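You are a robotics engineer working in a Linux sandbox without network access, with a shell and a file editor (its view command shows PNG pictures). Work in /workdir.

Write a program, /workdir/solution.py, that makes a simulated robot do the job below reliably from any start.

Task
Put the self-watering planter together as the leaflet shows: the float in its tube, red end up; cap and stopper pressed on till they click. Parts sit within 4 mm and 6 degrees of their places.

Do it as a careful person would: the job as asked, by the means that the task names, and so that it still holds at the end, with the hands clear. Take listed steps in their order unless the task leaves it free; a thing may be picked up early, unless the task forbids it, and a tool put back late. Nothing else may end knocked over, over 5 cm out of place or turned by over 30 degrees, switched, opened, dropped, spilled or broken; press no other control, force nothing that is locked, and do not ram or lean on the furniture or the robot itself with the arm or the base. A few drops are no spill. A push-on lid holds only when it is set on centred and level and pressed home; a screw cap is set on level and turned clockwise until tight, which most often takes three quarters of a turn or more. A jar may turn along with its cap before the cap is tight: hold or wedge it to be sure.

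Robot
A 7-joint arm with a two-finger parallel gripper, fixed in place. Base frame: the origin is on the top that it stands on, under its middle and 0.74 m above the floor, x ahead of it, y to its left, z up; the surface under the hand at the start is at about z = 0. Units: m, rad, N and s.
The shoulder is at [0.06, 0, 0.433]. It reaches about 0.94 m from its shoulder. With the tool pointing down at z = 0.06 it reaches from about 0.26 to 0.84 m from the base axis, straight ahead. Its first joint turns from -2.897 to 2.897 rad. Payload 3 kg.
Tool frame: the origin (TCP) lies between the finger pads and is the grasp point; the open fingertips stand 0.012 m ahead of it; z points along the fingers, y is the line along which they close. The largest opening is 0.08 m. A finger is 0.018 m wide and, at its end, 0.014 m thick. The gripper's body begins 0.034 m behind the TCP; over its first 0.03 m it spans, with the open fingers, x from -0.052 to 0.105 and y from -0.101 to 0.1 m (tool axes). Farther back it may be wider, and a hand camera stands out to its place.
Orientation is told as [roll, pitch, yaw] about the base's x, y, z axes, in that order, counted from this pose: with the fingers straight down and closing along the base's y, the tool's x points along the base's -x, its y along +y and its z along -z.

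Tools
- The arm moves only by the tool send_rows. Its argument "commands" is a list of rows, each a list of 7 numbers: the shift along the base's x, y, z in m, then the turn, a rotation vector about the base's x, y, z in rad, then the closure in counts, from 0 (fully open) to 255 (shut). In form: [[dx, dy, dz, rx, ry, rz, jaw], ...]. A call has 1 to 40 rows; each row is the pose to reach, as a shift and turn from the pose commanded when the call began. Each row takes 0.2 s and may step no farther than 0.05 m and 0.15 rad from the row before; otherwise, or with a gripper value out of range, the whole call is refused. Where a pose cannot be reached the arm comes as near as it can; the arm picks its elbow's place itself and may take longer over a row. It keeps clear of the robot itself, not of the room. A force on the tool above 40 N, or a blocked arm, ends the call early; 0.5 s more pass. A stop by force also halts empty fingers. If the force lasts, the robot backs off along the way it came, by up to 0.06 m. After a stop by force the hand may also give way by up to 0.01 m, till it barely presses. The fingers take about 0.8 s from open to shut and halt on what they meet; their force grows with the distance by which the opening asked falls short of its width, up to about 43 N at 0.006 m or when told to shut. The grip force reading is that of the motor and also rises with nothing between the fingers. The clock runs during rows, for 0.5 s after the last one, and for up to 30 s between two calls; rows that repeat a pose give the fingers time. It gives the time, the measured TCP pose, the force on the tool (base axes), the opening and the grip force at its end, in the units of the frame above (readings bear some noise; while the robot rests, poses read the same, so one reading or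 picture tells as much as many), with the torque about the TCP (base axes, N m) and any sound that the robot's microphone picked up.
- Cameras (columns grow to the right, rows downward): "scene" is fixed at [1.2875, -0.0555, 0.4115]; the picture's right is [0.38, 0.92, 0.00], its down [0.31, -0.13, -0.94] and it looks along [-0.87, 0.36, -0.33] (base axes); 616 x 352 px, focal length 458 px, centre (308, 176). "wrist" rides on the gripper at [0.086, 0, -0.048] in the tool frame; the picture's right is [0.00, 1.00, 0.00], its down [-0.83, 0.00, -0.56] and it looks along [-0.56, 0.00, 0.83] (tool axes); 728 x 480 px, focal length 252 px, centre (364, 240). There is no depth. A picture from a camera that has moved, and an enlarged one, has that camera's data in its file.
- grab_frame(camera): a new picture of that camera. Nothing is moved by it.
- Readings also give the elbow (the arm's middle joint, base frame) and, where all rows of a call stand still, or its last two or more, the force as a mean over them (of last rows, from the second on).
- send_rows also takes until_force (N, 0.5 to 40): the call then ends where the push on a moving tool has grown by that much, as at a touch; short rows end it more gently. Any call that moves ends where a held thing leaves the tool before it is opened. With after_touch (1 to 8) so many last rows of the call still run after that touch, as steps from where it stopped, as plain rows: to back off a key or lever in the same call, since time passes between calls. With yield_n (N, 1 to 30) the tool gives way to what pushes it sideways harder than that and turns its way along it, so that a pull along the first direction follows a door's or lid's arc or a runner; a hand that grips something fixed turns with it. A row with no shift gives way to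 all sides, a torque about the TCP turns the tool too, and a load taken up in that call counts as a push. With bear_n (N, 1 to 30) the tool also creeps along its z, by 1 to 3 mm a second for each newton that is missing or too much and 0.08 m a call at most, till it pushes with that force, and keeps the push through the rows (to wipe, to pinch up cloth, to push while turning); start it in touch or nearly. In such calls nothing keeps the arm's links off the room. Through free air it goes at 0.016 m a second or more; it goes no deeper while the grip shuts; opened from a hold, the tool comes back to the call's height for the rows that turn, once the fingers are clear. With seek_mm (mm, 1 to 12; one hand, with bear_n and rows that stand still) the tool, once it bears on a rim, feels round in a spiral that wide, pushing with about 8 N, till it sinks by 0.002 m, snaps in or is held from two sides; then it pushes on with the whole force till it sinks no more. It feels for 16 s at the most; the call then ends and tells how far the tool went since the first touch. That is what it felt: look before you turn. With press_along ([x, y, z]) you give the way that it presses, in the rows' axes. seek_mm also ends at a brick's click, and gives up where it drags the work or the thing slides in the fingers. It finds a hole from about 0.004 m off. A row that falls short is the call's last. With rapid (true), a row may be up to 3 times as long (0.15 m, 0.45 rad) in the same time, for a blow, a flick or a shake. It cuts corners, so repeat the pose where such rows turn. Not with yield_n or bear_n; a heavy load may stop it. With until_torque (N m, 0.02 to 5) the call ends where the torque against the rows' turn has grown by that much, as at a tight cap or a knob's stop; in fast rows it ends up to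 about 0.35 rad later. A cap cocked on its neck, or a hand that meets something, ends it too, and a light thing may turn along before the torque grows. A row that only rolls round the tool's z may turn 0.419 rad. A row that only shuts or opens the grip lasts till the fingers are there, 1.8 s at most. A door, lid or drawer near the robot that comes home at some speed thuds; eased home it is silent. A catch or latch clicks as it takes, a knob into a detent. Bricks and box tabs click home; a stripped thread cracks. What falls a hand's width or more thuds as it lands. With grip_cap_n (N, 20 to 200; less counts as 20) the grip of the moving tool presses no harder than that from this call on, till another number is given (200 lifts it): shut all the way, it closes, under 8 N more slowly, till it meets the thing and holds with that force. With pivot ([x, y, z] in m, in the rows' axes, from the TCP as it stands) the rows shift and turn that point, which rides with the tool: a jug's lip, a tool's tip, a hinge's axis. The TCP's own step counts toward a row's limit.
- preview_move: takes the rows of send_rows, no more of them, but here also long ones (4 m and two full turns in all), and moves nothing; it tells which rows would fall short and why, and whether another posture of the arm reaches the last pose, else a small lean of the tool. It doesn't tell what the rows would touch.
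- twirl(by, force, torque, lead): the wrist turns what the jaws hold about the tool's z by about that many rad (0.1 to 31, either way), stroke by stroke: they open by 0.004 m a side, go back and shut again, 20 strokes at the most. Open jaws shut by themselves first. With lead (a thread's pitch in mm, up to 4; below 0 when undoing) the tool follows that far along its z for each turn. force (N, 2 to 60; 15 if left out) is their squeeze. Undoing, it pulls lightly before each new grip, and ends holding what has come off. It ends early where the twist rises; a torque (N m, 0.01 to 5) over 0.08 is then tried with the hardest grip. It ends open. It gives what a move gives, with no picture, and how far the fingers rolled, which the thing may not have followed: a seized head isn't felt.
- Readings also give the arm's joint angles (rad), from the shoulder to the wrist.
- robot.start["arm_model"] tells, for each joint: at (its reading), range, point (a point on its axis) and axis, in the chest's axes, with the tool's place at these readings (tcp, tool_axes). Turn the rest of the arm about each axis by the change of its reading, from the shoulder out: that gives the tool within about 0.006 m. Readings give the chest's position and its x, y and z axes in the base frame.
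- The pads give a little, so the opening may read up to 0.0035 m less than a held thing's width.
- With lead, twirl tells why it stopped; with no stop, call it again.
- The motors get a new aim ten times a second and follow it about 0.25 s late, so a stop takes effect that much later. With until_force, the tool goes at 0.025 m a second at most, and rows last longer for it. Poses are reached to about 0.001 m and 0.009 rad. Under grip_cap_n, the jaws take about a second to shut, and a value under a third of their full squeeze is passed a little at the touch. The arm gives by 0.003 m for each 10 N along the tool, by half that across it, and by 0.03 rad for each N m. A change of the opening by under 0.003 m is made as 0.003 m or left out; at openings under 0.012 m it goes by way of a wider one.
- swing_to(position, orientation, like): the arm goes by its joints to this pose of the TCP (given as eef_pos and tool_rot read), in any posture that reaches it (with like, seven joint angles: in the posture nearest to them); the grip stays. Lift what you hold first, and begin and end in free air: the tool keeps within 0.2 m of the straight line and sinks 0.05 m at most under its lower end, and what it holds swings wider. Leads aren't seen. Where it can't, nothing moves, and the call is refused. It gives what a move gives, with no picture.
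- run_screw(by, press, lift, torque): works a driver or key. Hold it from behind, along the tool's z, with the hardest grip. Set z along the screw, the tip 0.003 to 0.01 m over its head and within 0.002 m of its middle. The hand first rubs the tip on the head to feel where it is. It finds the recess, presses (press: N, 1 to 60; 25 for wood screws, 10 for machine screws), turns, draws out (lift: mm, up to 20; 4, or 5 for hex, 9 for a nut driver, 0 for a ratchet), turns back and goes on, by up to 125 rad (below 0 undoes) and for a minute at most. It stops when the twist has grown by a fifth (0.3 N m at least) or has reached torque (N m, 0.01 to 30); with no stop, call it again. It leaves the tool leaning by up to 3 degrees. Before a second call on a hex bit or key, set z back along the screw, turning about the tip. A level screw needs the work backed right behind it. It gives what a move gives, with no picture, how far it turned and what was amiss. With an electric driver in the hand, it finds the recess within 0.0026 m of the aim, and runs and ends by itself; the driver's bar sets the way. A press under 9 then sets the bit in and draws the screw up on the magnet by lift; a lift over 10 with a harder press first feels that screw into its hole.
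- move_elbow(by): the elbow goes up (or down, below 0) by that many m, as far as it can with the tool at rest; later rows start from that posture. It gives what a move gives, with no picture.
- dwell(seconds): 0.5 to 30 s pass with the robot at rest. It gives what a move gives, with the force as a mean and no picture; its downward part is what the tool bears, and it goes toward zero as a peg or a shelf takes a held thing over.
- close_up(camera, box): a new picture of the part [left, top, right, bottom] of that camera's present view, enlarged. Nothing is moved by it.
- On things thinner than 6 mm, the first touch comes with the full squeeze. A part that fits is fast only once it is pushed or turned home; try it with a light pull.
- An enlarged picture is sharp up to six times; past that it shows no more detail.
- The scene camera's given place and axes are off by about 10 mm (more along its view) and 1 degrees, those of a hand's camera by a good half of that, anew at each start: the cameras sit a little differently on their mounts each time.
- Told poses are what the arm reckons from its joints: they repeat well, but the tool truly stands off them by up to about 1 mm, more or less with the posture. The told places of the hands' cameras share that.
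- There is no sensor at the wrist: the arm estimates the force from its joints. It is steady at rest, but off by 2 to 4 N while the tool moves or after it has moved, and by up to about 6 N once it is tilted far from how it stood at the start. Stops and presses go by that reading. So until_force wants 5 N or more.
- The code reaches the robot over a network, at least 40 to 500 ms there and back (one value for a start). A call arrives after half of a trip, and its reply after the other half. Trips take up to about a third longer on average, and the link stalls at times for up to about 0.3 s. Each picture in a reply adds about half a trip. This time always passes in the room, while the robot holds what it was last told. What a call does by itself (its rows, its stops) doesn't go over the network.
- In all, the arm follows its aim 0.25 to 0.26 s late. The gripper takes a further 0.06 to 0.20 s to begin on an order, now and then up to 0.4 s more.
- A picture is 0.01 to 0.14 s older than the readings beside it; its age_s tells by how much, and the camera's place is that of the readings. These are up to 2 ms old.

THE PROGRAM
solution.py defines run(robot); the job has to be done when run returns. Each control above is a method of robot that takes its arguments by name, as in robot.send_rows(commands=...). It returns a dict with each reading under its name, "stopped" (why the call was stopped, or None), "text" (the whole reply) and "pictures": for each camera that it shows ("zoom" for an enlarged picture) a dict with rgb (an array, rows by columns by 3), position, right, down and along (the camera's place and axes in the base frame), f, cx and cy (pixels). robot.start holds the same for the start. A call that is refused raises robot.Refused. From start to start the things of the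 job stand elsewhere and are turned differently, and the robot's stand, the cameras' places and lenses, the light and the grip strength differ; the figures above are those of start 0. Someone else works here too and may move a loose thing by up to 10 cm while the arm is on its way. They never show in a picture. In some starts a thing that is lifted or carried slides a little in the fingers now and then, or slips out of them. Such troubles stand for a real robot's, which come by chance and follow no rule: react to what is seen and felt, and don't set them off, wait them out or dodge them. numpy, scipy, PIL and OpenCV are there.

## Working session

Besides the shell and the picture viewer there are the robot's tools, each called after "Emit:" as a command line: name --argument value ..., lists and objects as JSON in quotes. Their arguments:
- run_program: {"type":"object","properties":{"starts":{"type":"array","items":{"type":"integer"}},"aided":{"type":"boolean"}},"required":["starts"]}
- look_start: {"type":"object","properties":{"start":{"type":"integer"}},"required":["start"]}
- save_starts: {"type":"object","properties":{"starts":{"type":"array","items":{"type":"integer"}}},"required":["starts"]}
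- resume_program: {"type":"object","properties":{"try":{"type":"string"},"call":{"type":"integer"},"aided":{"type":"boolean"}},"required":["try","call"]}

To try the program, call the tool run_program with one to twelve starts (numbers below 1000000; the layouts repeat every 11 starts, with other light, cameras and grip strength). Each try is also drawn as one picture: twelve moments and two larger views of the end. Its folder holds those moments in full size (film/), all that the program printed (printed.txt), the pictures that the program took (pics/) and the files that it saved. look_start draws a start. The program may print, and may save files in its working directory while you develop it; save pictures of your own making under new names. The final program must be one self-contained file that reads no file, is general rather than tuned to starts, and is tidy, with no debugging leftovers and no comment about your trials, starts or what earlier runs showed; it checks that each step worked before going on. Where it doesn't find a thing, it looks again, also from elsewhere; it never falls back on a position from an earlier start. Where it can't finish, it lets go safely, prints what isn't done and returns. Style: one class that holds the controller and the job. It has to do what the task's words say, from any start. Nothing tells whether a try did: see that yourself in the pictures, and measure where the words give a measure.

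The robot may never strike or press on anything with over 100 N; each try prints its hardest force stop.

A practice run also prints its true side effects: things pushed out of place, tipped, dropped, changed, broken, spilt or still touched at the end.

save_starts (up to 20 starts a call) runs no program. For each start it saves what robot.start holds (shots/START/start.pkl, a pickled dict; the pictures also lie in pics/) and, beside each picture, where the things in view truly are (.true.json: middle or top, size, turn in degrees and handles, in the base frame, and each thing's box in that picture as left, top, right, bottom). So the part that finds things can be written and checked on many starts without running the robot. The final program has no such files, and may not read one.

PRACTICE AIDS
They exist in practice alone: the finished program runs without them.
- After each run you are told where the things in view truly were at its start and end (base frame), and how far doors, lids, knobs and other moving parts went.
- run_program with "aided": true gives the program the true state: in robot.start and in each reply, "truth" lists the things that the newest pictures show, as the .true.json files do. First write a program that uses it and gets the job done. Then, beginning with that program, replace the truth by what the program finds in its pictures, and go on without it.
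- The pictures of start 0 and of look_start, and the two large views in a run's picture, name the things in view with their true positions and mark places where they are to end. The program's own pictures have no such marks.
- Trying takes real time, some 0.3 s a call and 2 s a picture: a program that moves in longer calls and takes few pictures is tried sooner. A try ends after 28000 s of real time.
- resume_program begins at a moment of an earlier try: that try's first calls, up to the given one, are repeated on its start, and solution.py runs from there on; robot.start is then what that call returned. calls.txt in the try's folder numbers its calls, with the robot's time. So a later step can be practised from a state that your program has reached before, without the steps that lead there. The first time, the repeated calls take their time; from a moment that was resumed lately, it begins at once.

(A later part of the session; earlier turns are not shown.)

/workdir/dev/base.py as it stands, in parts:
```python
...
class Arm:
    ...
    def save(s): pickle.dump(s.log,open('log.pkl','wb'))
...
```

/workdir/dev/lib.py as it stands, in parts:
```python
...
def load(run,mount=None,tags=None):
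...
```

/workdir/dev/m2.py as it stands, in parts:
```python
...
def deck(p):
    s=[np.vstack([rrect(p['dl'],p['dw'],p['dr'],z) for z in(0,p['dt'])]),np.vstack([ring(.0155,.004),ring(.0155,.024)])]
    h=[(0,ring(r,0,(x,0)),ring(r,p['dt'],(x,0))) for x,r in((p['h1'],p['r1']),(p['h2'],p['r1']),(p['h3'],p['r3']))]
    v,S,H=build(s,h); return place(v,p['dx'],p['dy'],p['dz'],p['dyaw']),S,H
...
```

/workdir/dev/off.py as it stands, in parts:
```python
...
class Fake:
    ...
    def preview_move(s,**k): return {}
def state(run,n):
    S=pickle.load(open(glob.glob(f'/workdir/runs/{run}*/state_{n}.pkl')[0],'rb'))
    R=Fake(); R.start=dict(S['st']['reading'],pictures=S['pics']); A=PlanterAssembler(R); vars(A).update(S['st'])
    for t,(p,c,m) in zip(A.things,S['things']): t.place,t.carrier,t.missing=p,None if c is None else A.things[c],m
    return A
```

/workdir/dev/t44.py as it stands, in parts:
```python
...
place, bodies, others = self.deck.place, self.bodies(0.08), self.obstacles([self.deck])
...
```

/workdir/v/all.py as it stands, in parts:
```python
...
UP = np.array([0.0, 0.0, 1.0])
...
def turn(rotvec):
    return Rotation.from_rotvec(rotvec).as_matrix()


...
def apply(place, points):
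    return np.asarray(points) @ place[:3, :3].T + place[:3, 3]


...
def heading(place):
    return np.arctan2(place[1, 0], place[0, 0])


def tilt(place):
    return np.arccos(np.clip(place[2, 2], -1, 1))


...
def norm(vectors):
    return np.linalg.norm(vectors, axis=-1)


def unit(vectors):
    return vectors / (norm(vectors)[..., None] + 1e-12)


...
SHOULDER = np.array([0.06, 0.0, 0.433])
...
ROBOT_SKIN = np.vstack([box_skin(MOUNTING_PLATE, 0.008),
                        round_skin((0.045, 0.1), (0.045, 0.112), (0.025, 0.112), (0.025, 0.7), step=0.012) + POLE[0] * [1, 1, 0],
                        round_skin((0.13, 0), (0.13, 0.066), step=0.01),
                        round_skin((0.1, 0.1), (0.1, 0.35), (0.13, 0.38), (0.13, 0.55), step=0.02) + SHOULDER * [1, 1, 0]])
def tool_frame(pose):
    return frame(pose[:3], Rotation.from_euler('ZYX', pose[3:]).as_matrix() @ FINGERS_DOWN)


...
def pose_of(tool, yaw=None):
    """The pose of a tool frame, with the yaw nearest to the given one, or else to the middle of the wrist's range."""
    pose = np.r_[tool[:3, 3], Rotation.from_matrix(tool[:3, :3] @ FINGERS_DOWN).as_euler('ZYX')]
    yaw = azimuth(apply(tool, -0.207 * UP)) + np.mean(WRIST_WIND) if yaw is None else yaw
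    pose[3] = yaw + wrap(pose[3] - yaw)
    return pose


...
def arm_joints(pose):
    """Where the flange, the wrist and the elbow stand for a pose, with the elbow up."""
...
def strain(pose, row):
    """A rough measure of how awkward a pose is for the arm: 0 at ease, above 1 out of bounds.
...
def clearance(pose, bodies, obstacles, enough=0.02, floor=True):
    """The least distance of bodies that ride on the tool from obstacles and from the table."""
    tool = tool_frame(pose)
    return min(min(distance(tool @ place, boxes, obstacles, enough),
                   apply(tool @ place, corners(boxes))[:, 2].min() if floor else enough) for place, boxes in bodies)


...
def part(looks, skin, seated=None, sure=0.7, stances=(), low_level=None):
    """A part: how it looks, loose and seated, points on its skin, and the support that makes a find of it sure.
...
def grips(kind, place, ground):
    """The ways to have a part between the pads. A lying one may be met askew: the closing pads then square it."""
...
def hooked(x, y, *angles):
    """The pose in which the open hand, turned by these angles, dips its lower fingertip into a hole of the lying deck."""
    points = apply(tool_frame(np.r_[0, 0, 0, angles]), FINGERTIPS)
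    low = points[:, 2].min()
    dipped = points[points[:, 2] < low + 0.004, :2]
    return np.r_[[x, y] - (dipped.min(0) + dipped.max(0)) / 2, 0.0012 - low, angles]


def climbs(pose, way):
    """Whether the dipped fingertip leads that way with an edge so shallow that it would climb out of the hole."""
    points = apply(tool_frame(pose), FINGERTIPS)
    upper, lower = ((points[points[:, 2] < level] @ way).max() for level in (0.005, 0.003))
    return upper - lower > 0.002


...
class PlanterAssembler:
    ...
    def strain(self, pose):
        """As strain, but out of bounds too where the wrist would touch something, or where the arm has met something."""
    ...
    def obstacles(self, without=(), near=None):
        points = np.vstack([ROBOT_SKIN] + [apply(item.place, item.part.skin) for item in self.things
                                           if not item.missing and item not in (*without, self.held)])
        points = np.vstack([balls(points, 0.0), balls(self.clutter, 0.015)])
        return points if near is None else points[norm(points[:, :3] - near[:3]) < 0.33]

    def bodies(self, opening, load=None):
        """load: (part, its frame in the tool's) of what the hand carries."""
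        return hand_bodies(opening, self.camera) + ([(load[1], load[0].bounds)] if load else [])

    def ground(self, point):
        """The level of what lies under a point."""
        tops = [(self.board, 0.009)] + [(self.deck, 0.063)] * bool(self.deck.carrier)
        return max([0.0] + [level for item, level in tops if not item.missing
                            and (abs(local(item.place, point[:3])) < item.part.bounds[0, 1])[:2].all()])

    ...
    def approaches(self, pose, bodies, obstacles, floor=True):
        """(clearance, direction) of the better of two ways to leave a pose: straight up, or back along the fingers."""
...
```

```bash
cd /workdir; cat src/b_parts.py; cat dev/t47.py; cat dev/off.py
```

```text
# ---------------------------------------------------------------- the parts
# A part's own frame has its origin under the middle of its foot.

BASKET_HOLES = (0.056, -0.056)
GAUGE_HOLE = 0.108
RACK = box((-0.113, -0.01), (-0.065, -0.025), (0.009, 0.035))
TUBE_SOCKET = np.array([-0.09, -0.045, 0.009])


def shape(name, solids, holes=(), symmetry=0.0, sunk=False):
    """How a part looks: convex solids with their colours, and the rims of holes through the first of them.

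    symmetry is the turn about z after which it looks the same (0: round); walls hide the near edges of a sunk one.
    """
    points = np.vstack([solid for solid, _ in solids])
    return SimpleNamespace(name=name, solids=solids, holes=holes, symmetry=symmetry, sunk=sunk, colour=solids[0][1],
                           core=(solids[0][0].min(0) + solids[0][0].max(0)) / 2, size=np.ptp(solids[0][0], axis=0), middle=points[:, 2].max() / 2 * UP)


def part(looks, skin, seated=None, sure=0.7, stances=(), low_level=None):
    """A part: how it looks, loose and seated, points on its skin, and the support that makes a find of it sure.

    stances are the hand's (cost, lean, level of the fingertips over the foot) in taking it.
    At low_level it can be taken as well when it lies.
    """
    low, high = skin.min(0), skin.max(0)
    shares = [(1, 1, 1)] if looks.symmetry else [(1, 0.38, 1), (0.75, 0.75, 1), (0.38, 1, 1)]
    bounds = np.array([[low + high, (high - low) * share] for share in shares]) / 2
    return SimpleNamespace(**vars(looks), skin=skin, bounds=bounds, seated=seated or looks, sure=sure,
                           stances=stances, low_level=low_level)


def gentle(level):
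    leans = (0.0, -0.12, 0.12, -0.22, 0.22, -0.32, 0.32, -0.42, 0.42, 0.55, -0.5, 0.68)
    return [(0.15 * rank, lean, level) for rank, lean in enumerate(leans)]


def make_parts():
    walls = box_skin(box((-0.135, 0.135), (-0.05, 0.05), (0.02, 0.07)), 0.004)
    walls = np.vstack([walls[(abs(walls[:, :2]) > [0.134, 0.049]).any(1)], walls * [0.963, 0.9, 1]])
    walls = walls[(abs(walls[:, :2]) > [0.129, 0.044]).any(1) & (walls[:, 2] > 0.03)]
    trough = part(shape('trough', [(np.vstack([rounded_rectangle(0.264, 0.097, 0.011, 0.001),
                                               rounded_rectangle(0.2698, 0.098, 0.011, 0.0685),
                                               rounded_rectangle(0.267, 0.095, 0.01, 0.07)]), 'teal')],
                        symmetry=np.pi), walls, sure=0.6)

    board_top = box_skin(box((-0.135, 0.135), (-0.08, 0.08), (0.009, 0.009)), 0.008)
    board = part(shape('board', [(np.vstack([rounded_rectangle(0.27, 0.16, 0.001, z) for z in (0, 0.009)]), 'wood')],
                       symmetry=np.pi),
                 np.vstack([board_top, box_skin(RACK)]), sure=0.5)

    plate = [(np.vstack([rounded_rectangle(0.2553, 0.0853, 0.007, z) for z in (0, 0.005)]), 'clay'),
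             (lathe((0.0152, 0.005), (0.0152, 0.024)), 'clay')]
    bores = list(zip((*BASKET_HOLES, GAUGE_HOLE), (0.025, 0.025, 0.0123)))
    holes = [(ring(radius, 0, x), ring(radius, 0.005, x)) for x, radius in bores]
    top = box_skin(box((-0.128, 0.128), (-0.043, 0.043), (0.005, 0.005)))
    for x, radius in bores:
        top = top[norm(top[:, :2] - [x, 0]) > radius]
    deck = part(shape('deck', plate, holes, 2 * np.pi),
                np.vstack([top, round_skin((0.0152, 0.005), (0.0152, 0.024), (0.011, 0.024))]),
                shape('deck', plate, holes, 2 * np.pi, sunk=True), sure=0.72, stances=gentle(0.0075))

    head = (lathe((0.0143, 0.009), (0.0153, 0.01), (0.0153, 0.0228), (0.0141, 0.024)), 'blue')
    stopper = part(shape('stopper', [head, (lathe((0.0096, 0), (0.0096, 0.009)), 'blue')]),
                   round_skin((0.0096, 0), (0.0153, 0.009), (0.0153, 0.024), (0, 0.024)), shape('stopper', [head]),
                   sure=0.7, stances=gentle(0.0105))

    collar = lathe((0.0155, 0.0535), (0.0155, 0.0585))
    tube = part(shape('tube', [(lathe((0.009, 0), (0.01125, 0.0025), (0.01125, 0.104)), 'glass'), (collar, 'grey')]),
                np.vstack([round_skin((0.01125, 0), (0.01125, 0.104)), ring(0.0155, 0.056)]),
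                shape('tube', [(collar, 'smoke'), (lathe((0.01125, 0.0585), (0.01125, 0.104)), 'clear')]),
                sure=0.66, stances=gentle(0.079), low_level=0.012)

    knob = (lathe((0.005, 0.0685), (0.006, 0.0695), (0.006, 0.086), (0.0045, 0.088)), 'red')
    float_ = part(shape('float', [knob, (lathe((0.002, 0.036), (0.002, 0.0685)), 'red'),
                                  (lathe((0.007, 0), (0.007, 0.035)), 'clear')]),
                  round_skin((0.007, 0), (0.007, 0.036), (0.002, 0.038), (0.002, 0.066), (0.006, 0.0685),
                             (0.006, 0.088), (0, 0.088)),
                  shape('float', [(knob[0], 'pink')]), sure=0.5, stances=gentle(0.072),
                  low_level=0.006)

    cap = part(shape('cap', [(lathe((0.015, 0), (0.015, 0.013), (0.014, 0.014)), 'green')]),
               round_skin((0.015, 0), (0.015, 0.014), (0, 0.014)), sure=0.7, stances=gentle(0.003))

    rim = (lathe((0.029, 0.035), (0.029, 0.046)), 'black')
    basket = part(shape('basket', [rim, (lathe((0.0188, 0), (0.0223, 0.035)), 'black')]),
                  round_skin((0.0188, 0), (0.0223, 0.035), (0.029, 0.035), (0.029, 0.046), (0.021, 0.046)),
                  shape('basket', [rim]), sure=0.72, stances=gentle(0.038), low_level=0.01)

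    leaves = [(np.reshape(rim_mm, (-1, 3)) / 1000, 'green') for rim_mm in (
        (-0.5, 0, 79, 5.5, 1, 81.5, 11.5, 5.5, 87, 11.5, 11.5, 91, 7.5, 20, 93.5,
         0, 33, 94.5, -5, 23, 94, -10.5, 12.5, 93, -11, 5.5, 87.5, -6.5, 1.5, 83),
        (0, -1.5, 79, -7, -2.5, 81.5, -11, -8, 85.5, -10.5, -14.5, 89, -5.5, -23.5, 90,
         0, -33.5, 91, 5.5, -24, 90, 10, -16.5, 89, 12, -9, 85.5, 9, -3.5, 80.5))]
    leaf = np.vstack([ring(share, 0, count=20) * [0.013, 0.018, 0] + [0, 0.018, 0] for share in (1, 0.5)])
    leaf[:, 2] = np.interp(leaf[:, 1], (0, 0.006, 0.0125, 0.036), (0.077, 0.0855, 0.09, 0.093))
    crown = ((0.0186, 0.042), (0.0182, 0.051), (0.0165, 0.053))
    seedling = part(shape('seedling', [(lathe((0.0134, 0), (0.0144, 0.001), *crown), 'soil')] + leaves, symmetry=np.pi),
                    np.vstack([round_skin((0.0144, 0), *crown, (0.002, 0.053), (0.002, 0.078)), leaf, leaf * [1, -1, 1]]),
                    shape('seedling', [(lathe(*crown), 'soil')] + leaves, symmetry=np.pi),
                    sure=0.55,
                    stances=((0, 0.8, 0.041), (0.15, 0.87, 0.041), (0.3, 0.73, 0.041), (1, 0.66, 0.043), (9, 0.0, 0.0485)),
                    low_level=0.015)
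    return trough, board, deck, stopper, tube, float_, cap, basket, seedling


TROUGH, BOARD, DECK, STOPPER, TUBE, FLOAT, CAP, BASKET, SEEDLING = make_parts()
CAP_MOUTH = shape('mouth', [(ring(0.0113, 0), 'grey')])
PAD_CORNER = np.array([0.009, 0.049, 0.01])
OPEN_PADS = shape('pads', [((PAD_CORNER - [[0, 0, 0], [0, 0.007, 0], [0, 0.007, 0.015], [0, 0, 0.015]]) * [1, side, 1],
                            'rubber') for side in (-1, 1)])


def turned_like(place, model):
    """An oblong part's place, turned end for end if it then lies more like the model."""
    return place @ upright(0, 0, 0, np.pi * (place[:3, 0] @ model[:3, 0] < 0))


def motion(kind, before, after):
    """The least motion that takes a part from one place to another, as far as its looks tell."""
    flips = (0, np.pi) if kind.symmetry == np.pi else (0,)
    return max((after @ upright(0, 0, 0, flip) @ np.linalg.inv(before) for flip in flips), key=np.trace)


def grounded(kind, axes):
    """A part on the ground, turned so, with its middle over the origin."""
    return frame(np.r_[-(axes @ kind.skin.mean(0))[:2], -(kind.skin @ axes[2]).min()], axes)


def laid(kind, angle):
    return grounded(kind, turn([0, angle, 0]))


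def on_side(kind, side=1):
    return min((laid(kind, side * angle) for angle in np.arange(1.2, 1.9, 0.02)),
               key=lambda place: apply(place, kind.skin.mean(0))[2])


def standing(looks):
    """The ways in which a part may stand, as far as its first solid tells them apart."""
    oblong = looks.size[0] > 1.2 * looks.size[1]
    return [upright(0, 0, 0, yaw) for yaw in (np.arange(24) * np.pi / 24 if oblong else [0])]


def fallen(kind):
    """The other ways in which a part may come to lie, by their kind: on its side and upside down."""
    if kind is DECK:
        return []
    side = on_side(kind)
    sides = [[upright(0, 0, 0, yaw) @ side for yaw in half + np.arange(12) * np.pi / 12] for half in (0, np.pi)]
    return sides + [[laid(kind, np.pi)]] * (kind in (STOPPER, BASKET))


def girth(kind, level):
    """How wide a part is for pads whose tips are at that level over its foot."""
    return 2 * norm(kind.skin[abs(kind.skin[:, 2] - level - 0.009) < 0.009, :2]).max()


def canonical(kind, place):
    """The same place of a round part, turned about its own axis so that its x points up as far as it can."""
    return place if kind.symmetry else place @ upright(0, 0, 0, np.arctan2(place[2, 1], place[2, 0]))


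def grips_across(kind, place):
    """(cost, tool frame, the part's frame, width) of the ways to take a part by its sides."""
    spins, stances = [(0, spin) for spin in np.arange(48) * np.pi / 24], kind.stances
    erect = not (kind.symmetry or 0.3 < tilt(place) < 2.8)
    if tilt(place) > 0.3:
        levels = enumerate(filter(None, (kind.stances[0][2], kind.low_level)))
        stances = [(0.6 * abs(lean) + rank, lean, level) for rank, level in levels for lean in np.arange(-3.1, 3.15, 0.1)]
        if tilt(place) < 2.8:
            spins = [(5 * abs(roll), np.arctan2(place[2, 1], place[2, 0]) + side + roll)
                     for side in (0, np.pi) for roll in (0, 0.3, -0.3)]
    for (cost, lean, level), (extra, spin) in itertools.product(stances, spins):
        height = level + max(0.012 * np.cos(lean) + 0.009 * abs(np.sin(lean)), 0.006)
        spun = place @ upright(0, 0, 0, spin)
        tool = spun @ tool_frame(np.array([0.003 * (kind is SEEDLING) * np.sin(lean), 0, height, 0, lean, 0]))
        yield cost + extra, tool, spun if erect else canonical(kind, place), girth(kind, level)


def grips_along(kind, place):
    """The same for taking a short part that lies on its side by its ends."""
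    radius, length = kind.skin.max(0)[[0, 2]]
    spun = canonical(kind, place)
    for side, lean in itertools.product((1, -1), np.arange(-0.3, 0.8, 0.15)) if length < 0.05 else ():
        above = frame((radius / 2, 0, length / 2), np.array([[0, 0, 1], [-side, 0, 0], [0, -side, 0]]))
        yield 3 + abs(lean), spun @ above @ tool_frame(np.array([0, 0, 0, 0, lean, 0])), spun, length


def grips(kind, place, ground):
    """The ways to have a part between the pads. A lying one may be met askew: the closing pads then square it."""
    lying = 1.1 < tilt(place) < 2.0
    for cost, tool, held, width in [*grips_across(kind, place), *(grips_along(kind, place) if lying else ())]:
        rise = max(0, ground + 0.002 - apply(tool, corners(finger_boxes(width + 0.009)[:2]))[:, 2].min())
        if tool[2, 2] > -0.6 or rise > abs(tool[2, :3]) @ [0.009, 0, 0.012] - 0.003:
            continue
        tool[:3, 3] += rise * (UP - tool[2, 1] * tool[:3, 1]) / (1 - tool[2, 1] ** 2)
        for skew in (0, 0.2, -0.2, 0.4, -0.4) if lying and (abs(tool[2, 1]) < 0.1 or cost >= 3) else (0,):
            pose = pose_of(frame(tool[:3, 3], turn(skew * UP) @ tool[:3, :3]))
            yield SimpleNamespace(cost=cost + 15 * skew ** 2, pose=pose, grasp=np.linalg.inv(tool) @ held, width=width,
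                                  span=width / np.cos(skew) + 0.021 * abs(np.tan(skew)))


def shoving(skin, way, ground, *angles):
    """The pose in which the shut hand, turned by these angles, stands on the ground just behind a thing to push it that way."""
    tips = apply(tool_frame(np.r_[0, 0, 0, angles]), corners(finger_boxes(0)[:4]))
    middle, tips = skin.mean(0), tips - [0, 0, tips[:, 2].min() - ground - 0.0025]
    tips = tips[tips[:, 2] < max(skin[:, 2].max(), ground + 0.015)]
    foot = tips[tips[:, 2] < ground + 0.012].mean(0) * [1, 1, 0]
    back = ((tips - foot) @ way).max() - ((skin - middle) @ way).min() + 0.006
    lowest = apply(tool_frame(np.r_[0, 0, 0, angles]), corners(finger_boxes(0)[:2]))[:, 2].min()
    return np.r_[(middle - foot - back * way)[:2], ground + 0.0025 - lowest, angles]


FINGERTIPS = np.vstack([np.linspace(*edge, 40) for block in finger_boxes(0.08)[:2]
                        for edge in itertools.combinations(corners(block[None]), 2) if np.equal(*edge).sum() == 2])


def hooked(x, y, *angles):
    """The pose in which the open hand, turned by these angles, dips its lower fingertip into a hole of the lying deck."""
    points = apply(tool_frame(np.r_[0, 0, 0, angles]), FINGERTIPS)
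    low = points[:, 2].min()
    dipped = points[points[:, 2] < low + 0.004, :2]
    return np.r_[[x, y] - (dipped.min(0) + dipped.max(0)) / 2, 0.0012 - low, angles]


def climbs(pose, way):
    """Whether the dipped fingertip leads that way with an edge so shallow that it would climb out of the hole."""
    points = apply(tool_frame(pose), FINGERTIPS)
    upper, lower = ((points[points[:, 2] < level] @ way).max() for level in (0.005, 0.003))
    return upper - lower > 0.002


def towed(place, hole, to):
    """Where the lying deck trails to when its hole at that x is dragged a short way, to a point."""
    shift = np.r_[to - apply(place, [hole, 0, 0])[:2], 0]
    swing = hole * (place[:3, 1] @ shift) / (0.07 ** 2 + hole ** 2)
    return frame(shift) @ place @ upright(hole, 0, 0, swing) @ frame((-hole, 0, 0))
from off import *
A=state('039_start30',31)
np.set_printoptions(precision=2,suppress=True,linewidth=200)
def bend(pose):
    f,w,e=arm_joints(pose); z=tool_frame(pose)[:3,2]
    out=unit((w-SHOULDER)*[1,1,0]); d=unit(w-e); side=np.cross(UP,out)
    # true forearm axis is offset by the elbow's crank
    d=turn(side*0.21)@d
    inward=np.cross(side,d)
    return z@inward, z@side
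print(bend(np.array([0.4839,0.0168,0.2615,0,0,0])),bend(np.array([0.079,0.394,0.361,0,0,0])))
for y in np.arange(0.36,0.21,-0.02):
    row=''
    for x in np.arange(-0.26,0.13,0.03):
        A.deck.place=upright(x,y,0,1.2 if x<-0.15 else 0.4)
        H=A.holds(A.deck)
        if H:
            h=min(H,key=lambda h:h.cost); row+=' %4.1f/%4.1f/%4.1f'%(h.cost,h.pose[3],h.pose[4])
        else: row+='     .         '
    print('%.2f'%y,row,flush=True)
import sys; sys.path.insert(0,'/workdir/dev')
from lib import *
class Fake:
    class Refused(Exception): pass
    def preview_move(s,**k): return {}
def state(run,n):
    S=pickle.load(open(glob.glob(f'/workdir/runs/{run}*/state_{n}.pkl')[0],'rb'))
    R=Fake(); R.start=dict(S['st']['reading'],pictures=S['pics']); A=PlanterAssembler(R); vars(A).update(S['st'])
    for t,(p,c,m) in zip(A.things,S['things']): t.place,t.carrier,t.missing=p,None if c is None else A.things[c],m
    return A
```

```bash
cd /workdir; cat /tmp/bash_jobs.1000/c84fa75c85b5/stdout | cut -c1-220; ls runs/039_start30 | head -20; ls shots/8 shots/8/pics 2>/dev/null
```

```text
STEP #107 stopper
plan #107 0.0s ('stopper', None)
plan #107 0.0s ('stopper', None)
plan #107 0.0s ('stopper', None)
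pick #107 0.5s (False, 'stopper', '')
plan_shove #107 3.0s None
pick #107 3.0s (False, 'stopper', '')
plan #107 0.0s ('stopper', None)
plan #107 0.0s ('stopper', None)
plan #107 0.0s ('stopper', None)
pick #107 0.5s (False, 'stopper', '')
plan_shove #107 3.1s None
pick #107 3.1s (False, 'stopper', '')
   #109 t295 [0.048 0.502 0.282] [ 1.05  0.4  -0.  ] gap 0.0375 F [-0.3, 0.9, 1.2] q [ 0.6  0.4  1.   2.1 -0.2  1.2  0.7]    
(np.float64(0.5226483394752653), np.float64(0.0)) (np.float64(0.7556874052713015), np.float64(0.0))
0.36      .           5.3/ 2.6/-0.3  4.2/ 2.8/-0.1  3.7/ 0.2/ 0.2  2.5/ 3.5/-0.1  4.9/ 3.7/ 0.2     .              .           5.8/ 5.1/ 0.6  2.6/ 2.0/-0.4  2.2/ 1.8/-0.3  1.9/ 1.8/-0.2  1.5/ 1.7/ 0.0  1.5/ 1.6/ 0.0
0.34      .           5.4/ 2.9/-0.4  4.1/ 0.2/ 0.7  3.0/ 0.4/ 0.3  2.6/ 3.7/-0.2  3.7/ 3.8/ 0.1  8.1/ 5.0/ 0.6  3.3/ 5.1/ 0.4  2.6/ 2.1/-0.4  2.3/ 2.1/-0.3  1.7/ 2.0/-0.1  1.5/ 1.7/ 0.0  1.5/ 1.6/ 0.0  1.4/ 1.3/ 0.0
0.32   6.3/ 0.0/ 0.7  4.2/ 0.2/ 0.7  3.2/ 0.5/ 0.7  3.0/ 0.7/ 0.4  3.3/ 0.8/ 0.0  2.8/ 4.2/ 0.0  3.0/ 5.0/ 0.2  2.2/ 5.0/ 0.1  1.8/ 5.0/ 0.0  2.1/ 2.2/ 0.0  1.5/ 2.4/ 0.0  1.5/ 2.4/ 0.0  1.5/ 2.2/ 0.0  1.4/ 0.8/ 0.0
0.30      .           5.3/ 0.5/ 0.7  3.3/ 0.7/ 0.7  3.0/ 0.8/ 0.6  3.7/ 0.8/ 0.2  3.5/ 5.0/ 0.0  2.9/ 5.2/ 0.0  2.0/ 4.9/ 0.0  2.2/ 5.0/ 0.1  2.4/ 4.6/ 0.2  2.1/ 4.5/ 0.1  1.7/ 4.3/ 0.0  1.7/ 4.2/ 0.0  1.6/ 2.1/ 0.0
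0.28      .           4.4/ 0.9/ 0.7  3.4/ 0.9/ 0.7  3.3/ 0.9/ 0.6  3.9/ 4.7/-0.3  3.4/ 5.0/-0.1  4.3/ 5.2/-0.3  5.5/ 4.9/ 0.1     .           2.4/ 4.5/ 0.0  1.8/ 4.5/ 0.0  1.8/ 4.5/ 0.0  1.7/ 4.3/ 0.0  1.7/ 4.1/ 0.0
0.26      .              .           4.0/ 1.2/ 0.7  4.1/ 4.3/-0.5  4.1/ 4.7/-0.4  4.1/ 5.0/-0.4  4.3/ 2.0/ 0.6  3.7/ 1.3/ 0.6  3.4/ 1.6/ 0.6  2.7/ 4.5/-0.3  2.6/ 4.6/-0.3  2.5/ 4.7/-0.3  2.5/ 4.6/-0.3  2.5/ 3.9/-0.3
0.24      .              .              .              .              .           4.5/ 1.8/ 0.7  3.4/ 1.4/ 0.6  3.3/ 1.7/ 0.7  3.1/ 1.4/ 0.7  3.1/ 1.4/ 0.7  3.1/ 1.4/ 0.7  3.1/ 1.3/ 0.7  3.1/ 1.2/ 0.7  3.1/ 1.1/ 0.7
0.22      .           8.4/ 1.5/ 0.7     .              .              .              .           3.2/ 1.6/ 0.7  3.1/ 1.6/ 0.7  3.1/ 1.6/ 0.7  3.1/ 1.6/ 0.7  3.1/ 1.6/ 0.7  3.1/ 1.6/ 0.7  3.1/ 1.6/ 0.7  3.1/ 1.4/ 0.7
calls.txt
film
film.png
log.pkl
pics
printed.txt
solution.py
state_107.pkl
state_31.pkl
trace.txt
shots/8:
pics
start.pkl

shots/8/pics:
000_scene.json
000_scene.png
000_scene.true.json
000_wrist.json
000_wrist.png
000_wrist.true.json
```

```bash
cd /workdir/dev; cat > t48.py <<'E'
from off import *
A=state('039_start30',107)
np.set_printoptions(precision=3,suppress=True,linewidth=200)
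for t in A.things: print(t.part.name, None if t.place is None else t.place[:3,3], t.missing, t.carrier and t.carrier.part.name, None if t.place is None else round(tilt(t.place),2))
print('bumps',A.bumps)
print('row',A.row[:3,3],heading(A.row))
it=A.stopper
c=A.clutter; print(len(c), c[norm(c[:,:2]-it.place[:2,3])<0.2][:60])
from collections import Counter
C=Counter()
obst=A.obstacles([],it.place[:3,3])
for h in grips(it.part,it.place,A.ground(apply(it.place,it.part.middle))):
    e=A.strain(h.pose)
    if e>=1: C['strain %.0f'%min(e,3)]+=1; continue
    room,way=A.approaches(h.pose,A.bodies(h.span+0.009),obst)
    C['room %.3f'%room]+=1
print(C)
E
python3 t48.py; cd ..; python3 - <<'E'
from PIL import Image
a=Image.open('shots/8/pics/000_scene.png'); a.resize((1232,704)).save('v/a.png')
E
```

```text
trough [0.017 0.449 0.   ] False None 0.0
deck [0.018 0.449 0.059] False trough 0.0
stopper [-0.485  0.626  0.   ] False None 0.0
cap [0.309 0.641 0.009] False None 0.0
float [0.263 0.595 0.009] False None 0.0
board [ 0.253  0.647 -0.   ] False None 0.0
tube [0.22  0.552 0.009] False None 0.0
basket [0.208 0.652 0.009] False None 0.0
basket [0.157 0.602 0.009] False None 0.0
seedling [0.3   0.745 0.009] False None 0.0
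seedling [0.256 0.701 0.009] False None 0.0
bumps []
row [0.253 0.648 0.   ] 0.7855876499488164
1370 []
Counter({'strain 3': 576})
```

View /workdir/runs/039_start30/film.png

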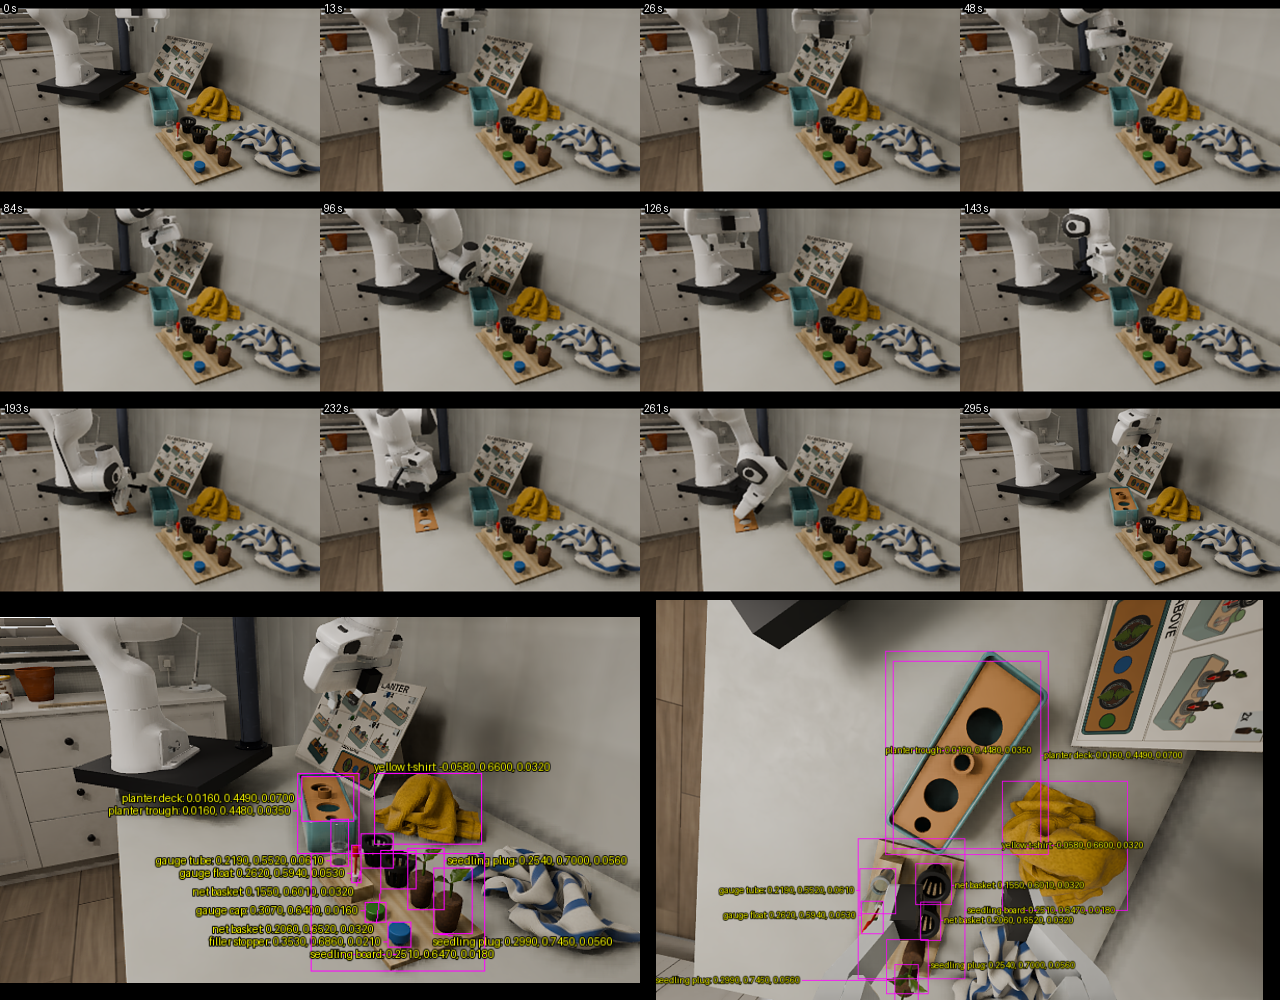

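```bash
cd /workdir/dev; cat > t49.py <<'E'
from off import *
import time
A=state('039_start30',31)
np.set_printoptions(precision=2,suppress=True,linewidth=200)
def bend(pose):
    f,w,e=arm_joints(pose); z=tool_frame(pose)[:3,2]
    out=unit((w-SHOULDER)*[1,1,0]); d=unit(w-e); side=np.cross(UP,out)
    d=turn(side*0.21)@d
    inward=np.cross(side,d)
    return z@inward, z@side
print(A.deck.place[:3,3],heading(A.deck.place))
bodies, others = A.bodies(0.08), A.obstacles([A.deck])
others=others[norm(others[:,:2]-[-0.2,0.3])<0.45]
skin=cKDTree(ROBOT_SKIN)
for where in [(-0.182,0.296),(-0.203,0.248),(-0.19,0.29),(-0.17,0.32),(-0.155,0.35),(-0.14,0.38),(-0.13,0.30),(-0.08,0.29),(-0.02,0.29)]:
    ok=[]
    for yaw,lean,roll in itertools.product(np.arange(26)*0.24,np.arange(-3,7)*0.12,(-0.6,-0.48,-0.36,0.36,0.48,0.6)):
        pose=pose_of(tool_frame(hooked(*where,yaw,lean,roll)))
        if A.strain(pose)>0.9 or clearance(pose,bodies,others[:0])<0.001 or skin.query(arm_joints(pose)[1])[0]<0.074: continue
        room=clearance(pose,bodies,others,floor=False)
        if room<0.007: continue
        ok.append((*pose[3:],*bend(pose),A.strain(pose),room*100, climbs(pose,unit(np.array([0.4,0.9,0])))))
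    ok=np.array(ok).reshape(-1,8); g=ok[ok[:,3]>0.1]
    print(where,len(ok),len(g),'not climbing',(g[:,7]==0).sum())
    g=g[g[:,7]==0]
    for r in g[np.argsort(g[:,5]-g[:,6])][:5]: print('    ',r)
E
time python3 t49.py
```

```text
[-0.23  0.2  -0.  ] 1.1441176329201956
(-0.182, 0.296) 83 41 not climbing 37
     [ 0.72  0.48 -0.6   0.74  0.22  0.5   2.    0.  ]
     [ 0.72  0.48 -0.48  0.61  0.26  0.45  1.81  0.  ]
     [2.64 0.36 0.6  0.63 0.34 0.74 2.   0.  ]
     [ 0.72  0.36 -0.6   0.71  0.17  0.67  1.89  0.  ]
     [2.4  0.48 0.6  0.64 0.41 0.61 1.63 0.  ]
(-0.203, 0.248) 6 1 not climbing 0
(-0.19, 0.29) 89 40 not climbing 35
     [ 0.96  0.6  -0.48  0.74  0.22  0.51  2.    0.  ]
     [ 0.72  0.6  -0.48  0.65  0.33  0.33  1.8   0.  ]
     [ 0.72  0.48 -0.6   0.73  0.23  0.56  1.64  0.  ]
     [ 0.96  0.72 -0.36  0.69  0.32  0.27  1.27  0.  ]
     [2.4  0.48 0.6  0.63 0.42 0.67 1.58 0.  ]
(-0.17, 0.32) 71 49 not climbing 46
     [ 0.48  0.24 -0.6   0.67  0.19  0.54  2.    0.  ]
     [ 0.24  0.24 -0.6   0.59  0.29  0.39  1.79  0.  ]
     [ 0.48  0.12 -0.6   0.67  0.13  0.71  2.    0.  ]
     [ 0.48  0.24 -0.48  0.52  0.21  0.54  1.7   0.  ]
     [ 0.72  0.12 -0.48  0.55  0.04  0.85  2.    0.  ]
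(-0.155, 0.35) 32 19 not climbing 16
     [ 0.24  0.   -0.48  0.54  0.12  0.63  1.29  0.  ]
     [ 3.84 -0.24  0.36  0.46  0.12  0.45  1.    0.  ]
     [ 3.84 -0.36  0.36  0.51  0.2   0.28  0.83  0.  ]
     [ 3.84 -0.24  0.48  0.61  0.09  0.5   0.97  0.  ]
     [ 3.84 -0.36  0.48  0.65  0.16  0.34  0.75  0.  ]
(-0.14, 0.38) 9 4 not climbing 1
     [ 3.84  0.    0.48  0.59 -0.08  0.68  0.86  0.  ]
(-0.13, 0.3) 9 0 not climbing 0
(-0.08, 0.29) 16 3 not climbing 2
     [ 4.56 -0.24  0.6   0.52 -0.28  0.9   0.94  0.  ]
     [ 4.56 -0.12  0.48  0.3  -0.28  0.83  0.76  0.  ]
(-0.02, 0.29) 5 0 not climbing 0
real	0m34.080s
user	0m33.365s
sys	0m0.150s
```

```bash
cd /workdir; python3 - <<'E'
import json,glob
for s in [8,19,52,63,85,96,107,118,129,140,151,162,173,184]:
    T=json.load(open(f'shots/{s}/pics/000_scene.true.json'))
    T=T if isinstance(T,list) else T.get('things',T)
    print(s,[(t['name'][:14],t.get('middle'),t.get('turn',t.get('turn_deg'))) for t in T if 'deck' in t['name'] or 'trough' in t['name']])
E
```

```text
8 [('planter trough', None, None), ('planter deck', None, None)]
19 [('planter trough', None, None), ('planter deck', None, None)]
52 [('planter trough', None, None), ('planter deck', None, None)]
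63 [('planter trough', None, None), ('planter deck', None, None)]
85 [('planter trough', None, None), ('planter deck', None, None)]
96 [('planter trough', None, None), ('planter deck', None, None)]
107 [('planter trough', None, None), ('planter deck', None, None)]
118 [('planter trough', None, None), ('planter deck', None, None)]
129 [('planter trough', None, None), ('planter deck', None, None)]
140 [('planter trough', None, None), ('planter deck', None, None)]
151 [('planter trough', None, None), ('planter deck', None, None)]
162 [('planter trough', None, None), ('planter deck', None, None)]
173 [('planter trough', None, None), ('planter deck', None, None)]
184 [('planter trough', None, None), ('planter deck', None, None)]
```

```bash
cd /workdir; cat dev/trace.py | head -150; head -c 2500 runs/039_start52/trace.txt
```

```text
# ---- development only
import pickle, time, os
_LOG=[]; _T={'truth':[]}
_N={'planter trough':'trough','planter deck':'deck','filler stopper':'stopper','gauge tube':'tube','gauge float':'float','gauge cap':'cap','net basket':'basket','seedling plug':'seedling','seedling board':'board'}
np.set_printoptions(precision=3,suppress=True,linewidth=200)
_F=open('trace.txt','w')
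def _p(*a): print(*a,file=_F,flush=True)
def _err(item,place=None):
    place=item.place if place is None else place
    if place is None: return 'None'
    c=apply(place,item.part.middle if item.part is not BOARD else [0,0,.018]); L=[t for t in _T['truth'] if _N.get(t['name'])==item.part.name]
    if not L: return '%s@%s'%(item.part.name,c)
    t=min(L,key=lambda t:norm(c-t['centre']))
    return '%s@%s err%s'%(item.part.name,c,((c-t['centre'])*1e3).round(1))+(' dyaw%.1f'%np.degrees(wrap(heading(place)-np.radians(t['yaw']),item.part.symmetry)) if item.part.symmetry else '')+' tilt%.1f/%s'%(np.degrees(tilt(place)),t['tilt'])
class _Proxy:
    def __init__(s,r): s._r=r; s.start=r.start; s.Refused=r.Refused; s.n=0
    def __getattr__(s,name):
        def f(**k):
            s.n+=1
            A=_T.get('A'); D=_T.get('drop')
            if name=='send_rows' and D and A.held and _T.get('carry') and A.held.part.name in D and D[A.held.part.name]:
                rows=[list(x) for x in k['commands']]; f=D[A.held.part.name].pop(0)
                if f>=0:
                    i=min(len(rows)-1,int(f if f>=1 else f*len(rows))); j=255*(1-(A.width+0.012)/0.08)
                    rows=rows[:i+1]+[x[:6]+[j] for x in (rows[i+1:]+[rows[-1]]*5)[:4]]
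                    s._r.send_rows(commands=rows[-40:] if len(rows)<=40 else rows[:40]); k=dict(commands=[[0]*6+[255]]); _p('DROP',A.held.part.name,i)
            try: r=getattr(s._r,name)(**k)
            except s._r.Refused as e: _p('   #%d REFUSED'%s.n,name,str(e)[:200]); raise
            if r.get('truth') and r.get('pictures'): _T['truth']=r['truth']
            A=_T.get('A')
            if name=='preview_move':
                if r.get('would fall short'): _p('   #%d preview %d rows:'%(s.n,len(k['commands'])),str(r['would fall short'])[:130])
            elif name in('grab_frame','close_up'):
                _LOG.append(dict(tag='c%d'%s.n,pics={k:dict(p,rgb=cv2.imencode('.jpg',p['rgb'],[1,97])[1].tobytes()) for k,p in r['pictures'].items()},gains=A.gains,pos=A.reading['eef_pos'],rot=A.reading['tool_rot'],gap=A.reading['finger_gap'],truth=_T['truth'],mount=A.mount,grasp=A.grasp,held=A.held and A.held.part.name,places=[(t.part.name,t.place) for t in A.things]))
            else:
                _p('   #%d t%.0f %s'%(s.n,r['time'],name[:5]),np.array(r['eef_pos']),np.array(r['tool_rot'][::-1]).round(2),'gap',r['finger_gap'],'F',r['wrist_force'],'q',np.array(r['joint angles']).round(1),k.get('until_force',''),r.get('heard') or '',(r['stopped'] or '').replace('the force on the tool changed by as much as was asked','touch').split(';')[0][11:120],(r['text'][:300] if 'seek_mm' in k else ''))
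            return r
        return f
def _wrap(name,show):
    f=getattr(PlanterAssembler,name)
    def g(self,*a,**k):
        t0=time.process_time(); r=f(self,*a,**k)
        _p(name,'#%d'%self.robot.n,'%.1fs'%(time.process_time()-t0),show(self,r,*a)); return r
    setattr(PlanterAssembler,name,g)
_wrap('study',lambda s,r,*a:(s.mount[:3,3]*1e3).round(1).tolist()+[t.part.name for t in s.things if t.missing])
_wrap('survey',lambda s,r:'\n   '+'\n   '.join(_err(t) for t in s.things))
_wrap('plan',lambda s,r,i,t,h:(i.part.name,r and (r.pose,round(r.opening,3),r.way,round(r.cost,2))))
_wrap('plan_tow',lambda s,r,h:r and (r.pose,len(r.lift),r.lift[-1],r.spot))
_wrap('drag',lambda s,r,i,*a:_err(i))
_wrap('plan_shove',lambda s,r,h:r and (r.pose,r.lift[-1]))
_wrap('refresh',lambda s,r,v,i:(r,_err(i)))
_wrap('find',lambda s,r,i:(r,_err(i)))
_wrap('pick',lambda s,r,i,t:(bool(r),i.part.name,'drag' if r and not r.target else 'aside' if r and not r.target.carrier else ''))
_wrap('find_planter',lambda s,r:(r,_err(s.trough)))
_wrap('between_fingers',lambda s,r,i:(r,_err(i)))
_wrap('sight_load',lambda s,r,v:(_err(s.held,tool_frame(s.pose)@s.grasp),round(support(v,s.held.part,tool_frame(s.pose)@s.grasp),2)))
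_wrap('sight_planter',lambda s,r,v:(r,_err(s.deck if s.deck.carrier else s.trough)))
_wrap('insert',lambda s,r,t:(r,t.part.name))
_wrap('lower',lambda s,r,t,h,d,sp:(r,t.part.name,((s.pose-h)[:3]*1e3).round(1),round(d*1e3),h[3:].round(2)))
_wrap('inspect',lambda s,r,i,t:(r,_err(i),(local(t.carrier.place@t.offset,i.place[:3,3])*1e3).round(1)))
for _n in globals().get('_MORE',()): _wrap(_n,lambda s,r,*a:str(r)[:60])
_send=PlanterAssembler.send
def _send2(s,poses,**o):
    r=_send(s,poses,**o)
    if not s.reading['stopped']: _p('      off',((s.pose-poses[-1])*1e3).round(1).tolist())
    return r
PlanterAssembler.send=_send2
_bring=PlanterAssembler.bring_over
def _bring2(s,t):
    _T['carry']=bool(t.carrier)
    try: return _bring(s,t)
    finally: _T['carry']=False
PlanterAssembler.bring_over=_bring2
_locate=locate
def locate(views,looks,hints,ground):
    r=_locate(views,looks,hints,ground); _p('locate',len(views),len(hints),round(r[0],2),apply(r[1],looks.middle),round(np.degrees(tilt(r[1])))); return r
_wrap('low_way',lambda s,r,g:np.array(r)[:,:4].round(2).tolist() if r else r)
_wrap('twist',lambda s,r,i,t:(r,_err(i)))
_PARTS={p.name:p for p in (TROUGH,BOARD,DECK,STOPPER,TUBE,FLOAT,CAP,BASKET,SEEDLING)}
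_build=PlanterAssembler.build_in; _T['done']=[]; _T['skip']=[]
def _build2(s,target):
    if _T['skip']:
        i=_T['skip'].pop(0); _T['done'].append(i)
        if i<0: r=thing(-1,target.part); r.place=seat_place(target); return r
        return s.things[i]
    ids=[id(t) for t in s.things]
    st={k:v for k,v in vars(s).items() if k not in('robot','things','trough','deck','stopper','cap','float','board','tube','held')}
    pickle.dump(dict(st=st,things=[(t.place,t.carrier and ids.index(id(t.carrier)),t.missing) for t in s.things],done=_T['done'],pics=_T['pics']),open('state_%d.pkl'%s.robot.n,'wb'))
    _p('STEP #%d'%s.robot.n,target.part.name)
    r=_build(s,target) if target.carrier.carrier or target.carrier is s.trough else None
    if not r and _T['drop'] and target.part is not DECK:
        print('FAIL',target.part.name); r=thing(-1,target.part); r.place=seat_place(target); _T['done'].append(-1); return r
    if r: _T['done'].append(ids.index(id(r)))
    return r
PlanterAssembler.build_in=_build2
def run(robot):
    P=_Proxy(robot); S=None
    rng=np.random.default_rng(int(robot.start['pictures']['wrist']['rgb'].sum()) if 'pictures' in robot.start and robot.start['pictures'] else 0)
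    R=lambda:float(rng.integers(1,5)) if rng.random()<0.7 else float(rng.uniform(0.2,0.9))
    _T['drop']=eval(open('/workdir/dev/drops.txt').read(),dict(R=R))
    if robot.start['time']>1:
        path=open('/workdir/dev/resume.txt').read().strip(); S=pickle.load(open(path,'rb')); P.n=int(path.split('_')[-1][:-4])
        P.start=dict(robot.start,pictures=S['pics'])
    _T['pics']={'wrist':P.start['pictures']['wrist']}
    A=_T['A']=PlanterAssembler(P)
    if S:
        vars(A).update(S['st']); _T['skip']=list(S['done'])
        for t,(p,c,m) in zip(A.things,S['things']): t.place,t.carrier,t.missing=p,None if c is None else A.things[c],m
        A.survey=lambda:vars(A).pop('survey'); A.find_planter=lambda:bool(vars(A).pop('find_planter'))
    if S and os.path.exists('/workdir/dev/exp.py'): A.run=lambda:exec(open('/workdir/dev/exp.py').read(),dict(globals(),A=A))
    try: A.run()
    finally: pickle.dump(_LOG,open('log.pkl','wb'))
   #1 t1 send_ [-0.277  0.487  0.281] [0. 0. 0.] gap 0.0799 F [-0.1, 0.1, 0.0] q [ 0.2 -0.9  1.8  2.   1.   1.1  1.6]    
      off [0.1, 0.1, 0.0, -2.0, 0.0, 0.0]
   #3 preview 7 rows: row 3, 4, 5, 6, 7 (row 3: the arm would meet the robot's body; short by 0.093 m and 0.157 rad; another posture of the arm reaches 
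   #4 preview 7 rows: row 3, 4, 5, 6, 7 (row 3: the arm would meet the robot's body; short by 0.093 m and 0.157 rad; another posture of the arm reaches 
   #5 preview 7 rows: row 3, 4, 5, 6, 7 (row 3: the arm would meet the robot's body; short by 0.093 m and 0.157 rad; another posture of the arm reaches 
   #6 preview 6 rows: row 3, 4, 5, 6 (row 3: the arm would meet the robot's body; short by 0.102 m and 0.628 rad; another posture of the arm reaches the
   #7 preview 6 rows: row 3, 4, 5, 6 (row 3: the arm would meet the robot's body; short by 0.102 m and 0.628 rad; another posture of the arm reaches the
   #8 preview 3 rows: row 2, 3 (row 2: the arm would meet the robot's body; short by 0.32 m and 1.955 rad; another posture of the arm reaches the last p
   #9 preview 8 rows: row 2, 3, 4, 5, 6, 7, 8 (row 2: the arm would meet the robot's body; short by 0.108 m and 0.175 rad; another posture of the arm re
   #10 preview 8 rows: row 2, 3, 4, 5, 6, 7, 8 (row 2: the arm would meet the robot's body; short by 0.108 m and 0.175 rad; another posture of the arm re
   #11 preview 6 rows: row 3, 4, 5, 6 (row 3: the arm would meet the robot's body; short by 0.097 m and 0.663 rad; another posture of the arm reaches the
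   #12 preview 6 rows: row 3, 4, 5, 6 (row 3: the arm would meet the robot's body; short by 0.097 m and 0.663 rad; another posture of the arm reaches the
   #13 preview 3 rows: row 2, 3 (row 2: joint 7 at its end (1 is at the shoulder); short by 0.332 m and 2.251 rad; another posture of the arm reaches the
   #14 preview 9 rows: row 2, 3, 4, 5, 6, 7, 8, 9 (row 2: the arm would meet the robot's body; short by 0.108 m and 0.175 rad; another posture of the arm
   #15 preview 9 rows: row 2, 3, 4, 5, 6, 7, 8, 9 (row 2: the arm would meet the robot's body; short by 0.108 m and 0.175 rad; another posture of the arm
   #16 preview 5 rows: row 2, 3, 4, 5 (row 2: the arm would meet the robot's body; short by 0.026 m and 0.14 rad; another posture of the arm reaches the 
   #17 preview 5 rows: row 2, 3, 4, 5 (row 2: the arm would meet the robot's body; short by 0.026 m and 0.14 rad; another posture of the arm reaches the 
   #18 preview 3 rows: row 2, 3 (
```

```bash
cd /workdir; cp solution.py dev/last_dev.py; cat > solution.py <<'E'
import numpy as np
def show(tag,r): print(tag,r.get('eef_pos'),r.get('tool_rot'),'q',np.round(r.get('joint angles'),2),'elbow',r.get('elbow'),r.get('stopped'),r.get('wrist_force'))
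def run(robot):
    show('start',robot.start)
    for d in ([0,0,0.08],[0,0,0.14],[0.1,0,0],[0.1,0,0.08],[0.2,0,0.08],[0.05,0.05,0.05],[0.1,-0.1,0.08]):
        print(d,robot.preview_move(commands=[d+[0,0,0,0]]).get('would fall short'))
    r=robot.move_elbow(by=0.15); show('elbow',r); print(r['text'][:300])
    for d in ([0,0,0.08],[0.1,0,0],[0.2,0,0.08],[0.4,-0.1,0.08]):
        print(d,robot.preview_move(commands=[d+[0,0,0,0]]).get('would fall short'))
    try:
        r=robot.swing_to(position=[0.32,0.33,0.333],orientation=[0,0,0.9],like=[0.9,-0.2,0,2.6,0,0.77,0]); show('swing',r)
    except robot.Refused as e: print('REF',e)
E
```

```text
(no output)
```

Emit:
run_program --starts '[52]' --aided true

```text
start 52: the program ran to its end; ended at 3 s after 13 calls; force stops 0; side effects: none; picture: runs/040_start52/film.png
truly, at the start (base frame, m): planter trough middle [0.016, 0.448, 0.035], turned 28.0 degrees; planter deck middle [-0.226, 0.197, 0.012], turned 66.0 degrees; gauge tube middle [0.219, 0.552, 0.061], turned 45.0 degrees; gauge float middle [0.262, 0.594, 0.053], turned 45.0 degrees; net basket middle [0.155, 0.601, 0.032], turned 45.0 degrees; seedling plug middle [0.254, 0.7, 0.056], turned 45.0 degrees; net basket middle [0.206, 0.652, 0.032], turned 45.0 degrees; seedling plug middle [0.299, 0.745, 0.056], turned 45.0 degrees; filler stopper middle [0.353, 0.686, 0.021], turned 45.0 degrees; gauge cap middle [0.307, 0.64, 0.016], turned 45.0 degrees; planter leaflet middle [-0.358, 0.409, 0.133], turned 52.0 degrees; yellow t-shirt middle [-0.058, 0.66, 0.032], its own corners (two of the hem, then the upper outer ends) [[0.001, 0.608, 0.001], [-0.056, 0.652, 0.001], [-0.024, 0.765, 0.001], [-0.074, 0.567, 0.001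]], the middle of its top edge [-0.102, 0.735, 0.005], 20% lying open
truly, at the end (base frame, m): planter trough middle [0.016, 0.448, 0.035], turned 28.0 degrees; planter deck middle [-0.226, 0.197, 0.012], turned 66.0 degrees; gauge tube middle [0.219, 0.552, 0.061], turned 45.0 degrees; gauge float middle [0.262, 0.594, 0.053], turned 45.0 degrees; net basket middle [0.155, 0.601, 0.032], turned 45.0 degrees; seedling plug middle [0.254, 0.7, 0.056], turned 45.0 degrees; net basket middle [0.206, 0.652, 0.032], turned 45.0 degrees; seedling plug middle [0.299, 0.745, 0.056], turned 45.0 degrees; filler stopper middle [0.353, 0.686, 0.021], turned 45.0 degrees; gauge cap middle [0.307, 0.64, 0.016], turned 45.0 degrees; planter leaflet middle [-0.358, 0.409, 0.133], turned 52.0 degrees; yellow t-shirt middle [-0.058, 0.66, 0.032], its own corners (two of the hem, then the upper outer ends) [[0.001, 0.608, 0.001], [-0.056, 0.652, 0.001], [-0.024, 0.765, 0.001], [-0.074, 0.567, 0.001]], the middle of its top edge [-0.102, 0.735, 0.005], 20% lying open
start [-0.2773, 0.4867, 0.2808] [0.0, 0.0, 0.002] q [ 0.18 -0.9   1.83  1.98  0.99  1.12  1.57] elbow [-0.2101, 0.0328, 0.6139] None [0.0, 0.0, 0.0]
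[0, 0, 0.08] None
[0, 0, 0.14] None
[0.1, 0, 0] None
[0.1, 0, 0.08] None
[0.2, 0, 0.08] None
[0.05, 0.05, 0.05] None
[0.1, -0.1, 0.08] None
elbow [-0.2773, 0.4867, 0.2808] [0.0, 0.0, 0.002] q [ 0.16 -0.85  1.86  1.98  0.95  1.09  1.58] elbow [-0.203, 0.0371, 0.6231] None [-0.4, -0.7, -0.4]
time: 1.9
eef_pos: [-0.2773, 0.4867, 0.2808]
tool_rot: [0.0, 0.0, 0.002]
wrist_force: [-0.4, -0.7, -0.4]
torque: [0.08, -0.19, 0.05]
finger_gap: 0.0799
grip_force: 0.1
joint angles: [0.162, -0.852, 1.864, 1.984, 0.949, 1.087, 1.585]
elbow: [-0.203, 0.0371, 0.6231]
out of reach, approached as far as 
[0, 0, 0.08] None
[0.1, 0, 0] None
[0.2, 0, 0.08] None
[0.4, -0.1, 0.08] row 1 (row 1: the arm would meet the robot's body; short by 0.198 m and 0.0 rad; another posture of the arm reaches the last pose)
REF it found no way there; nothing moved
```

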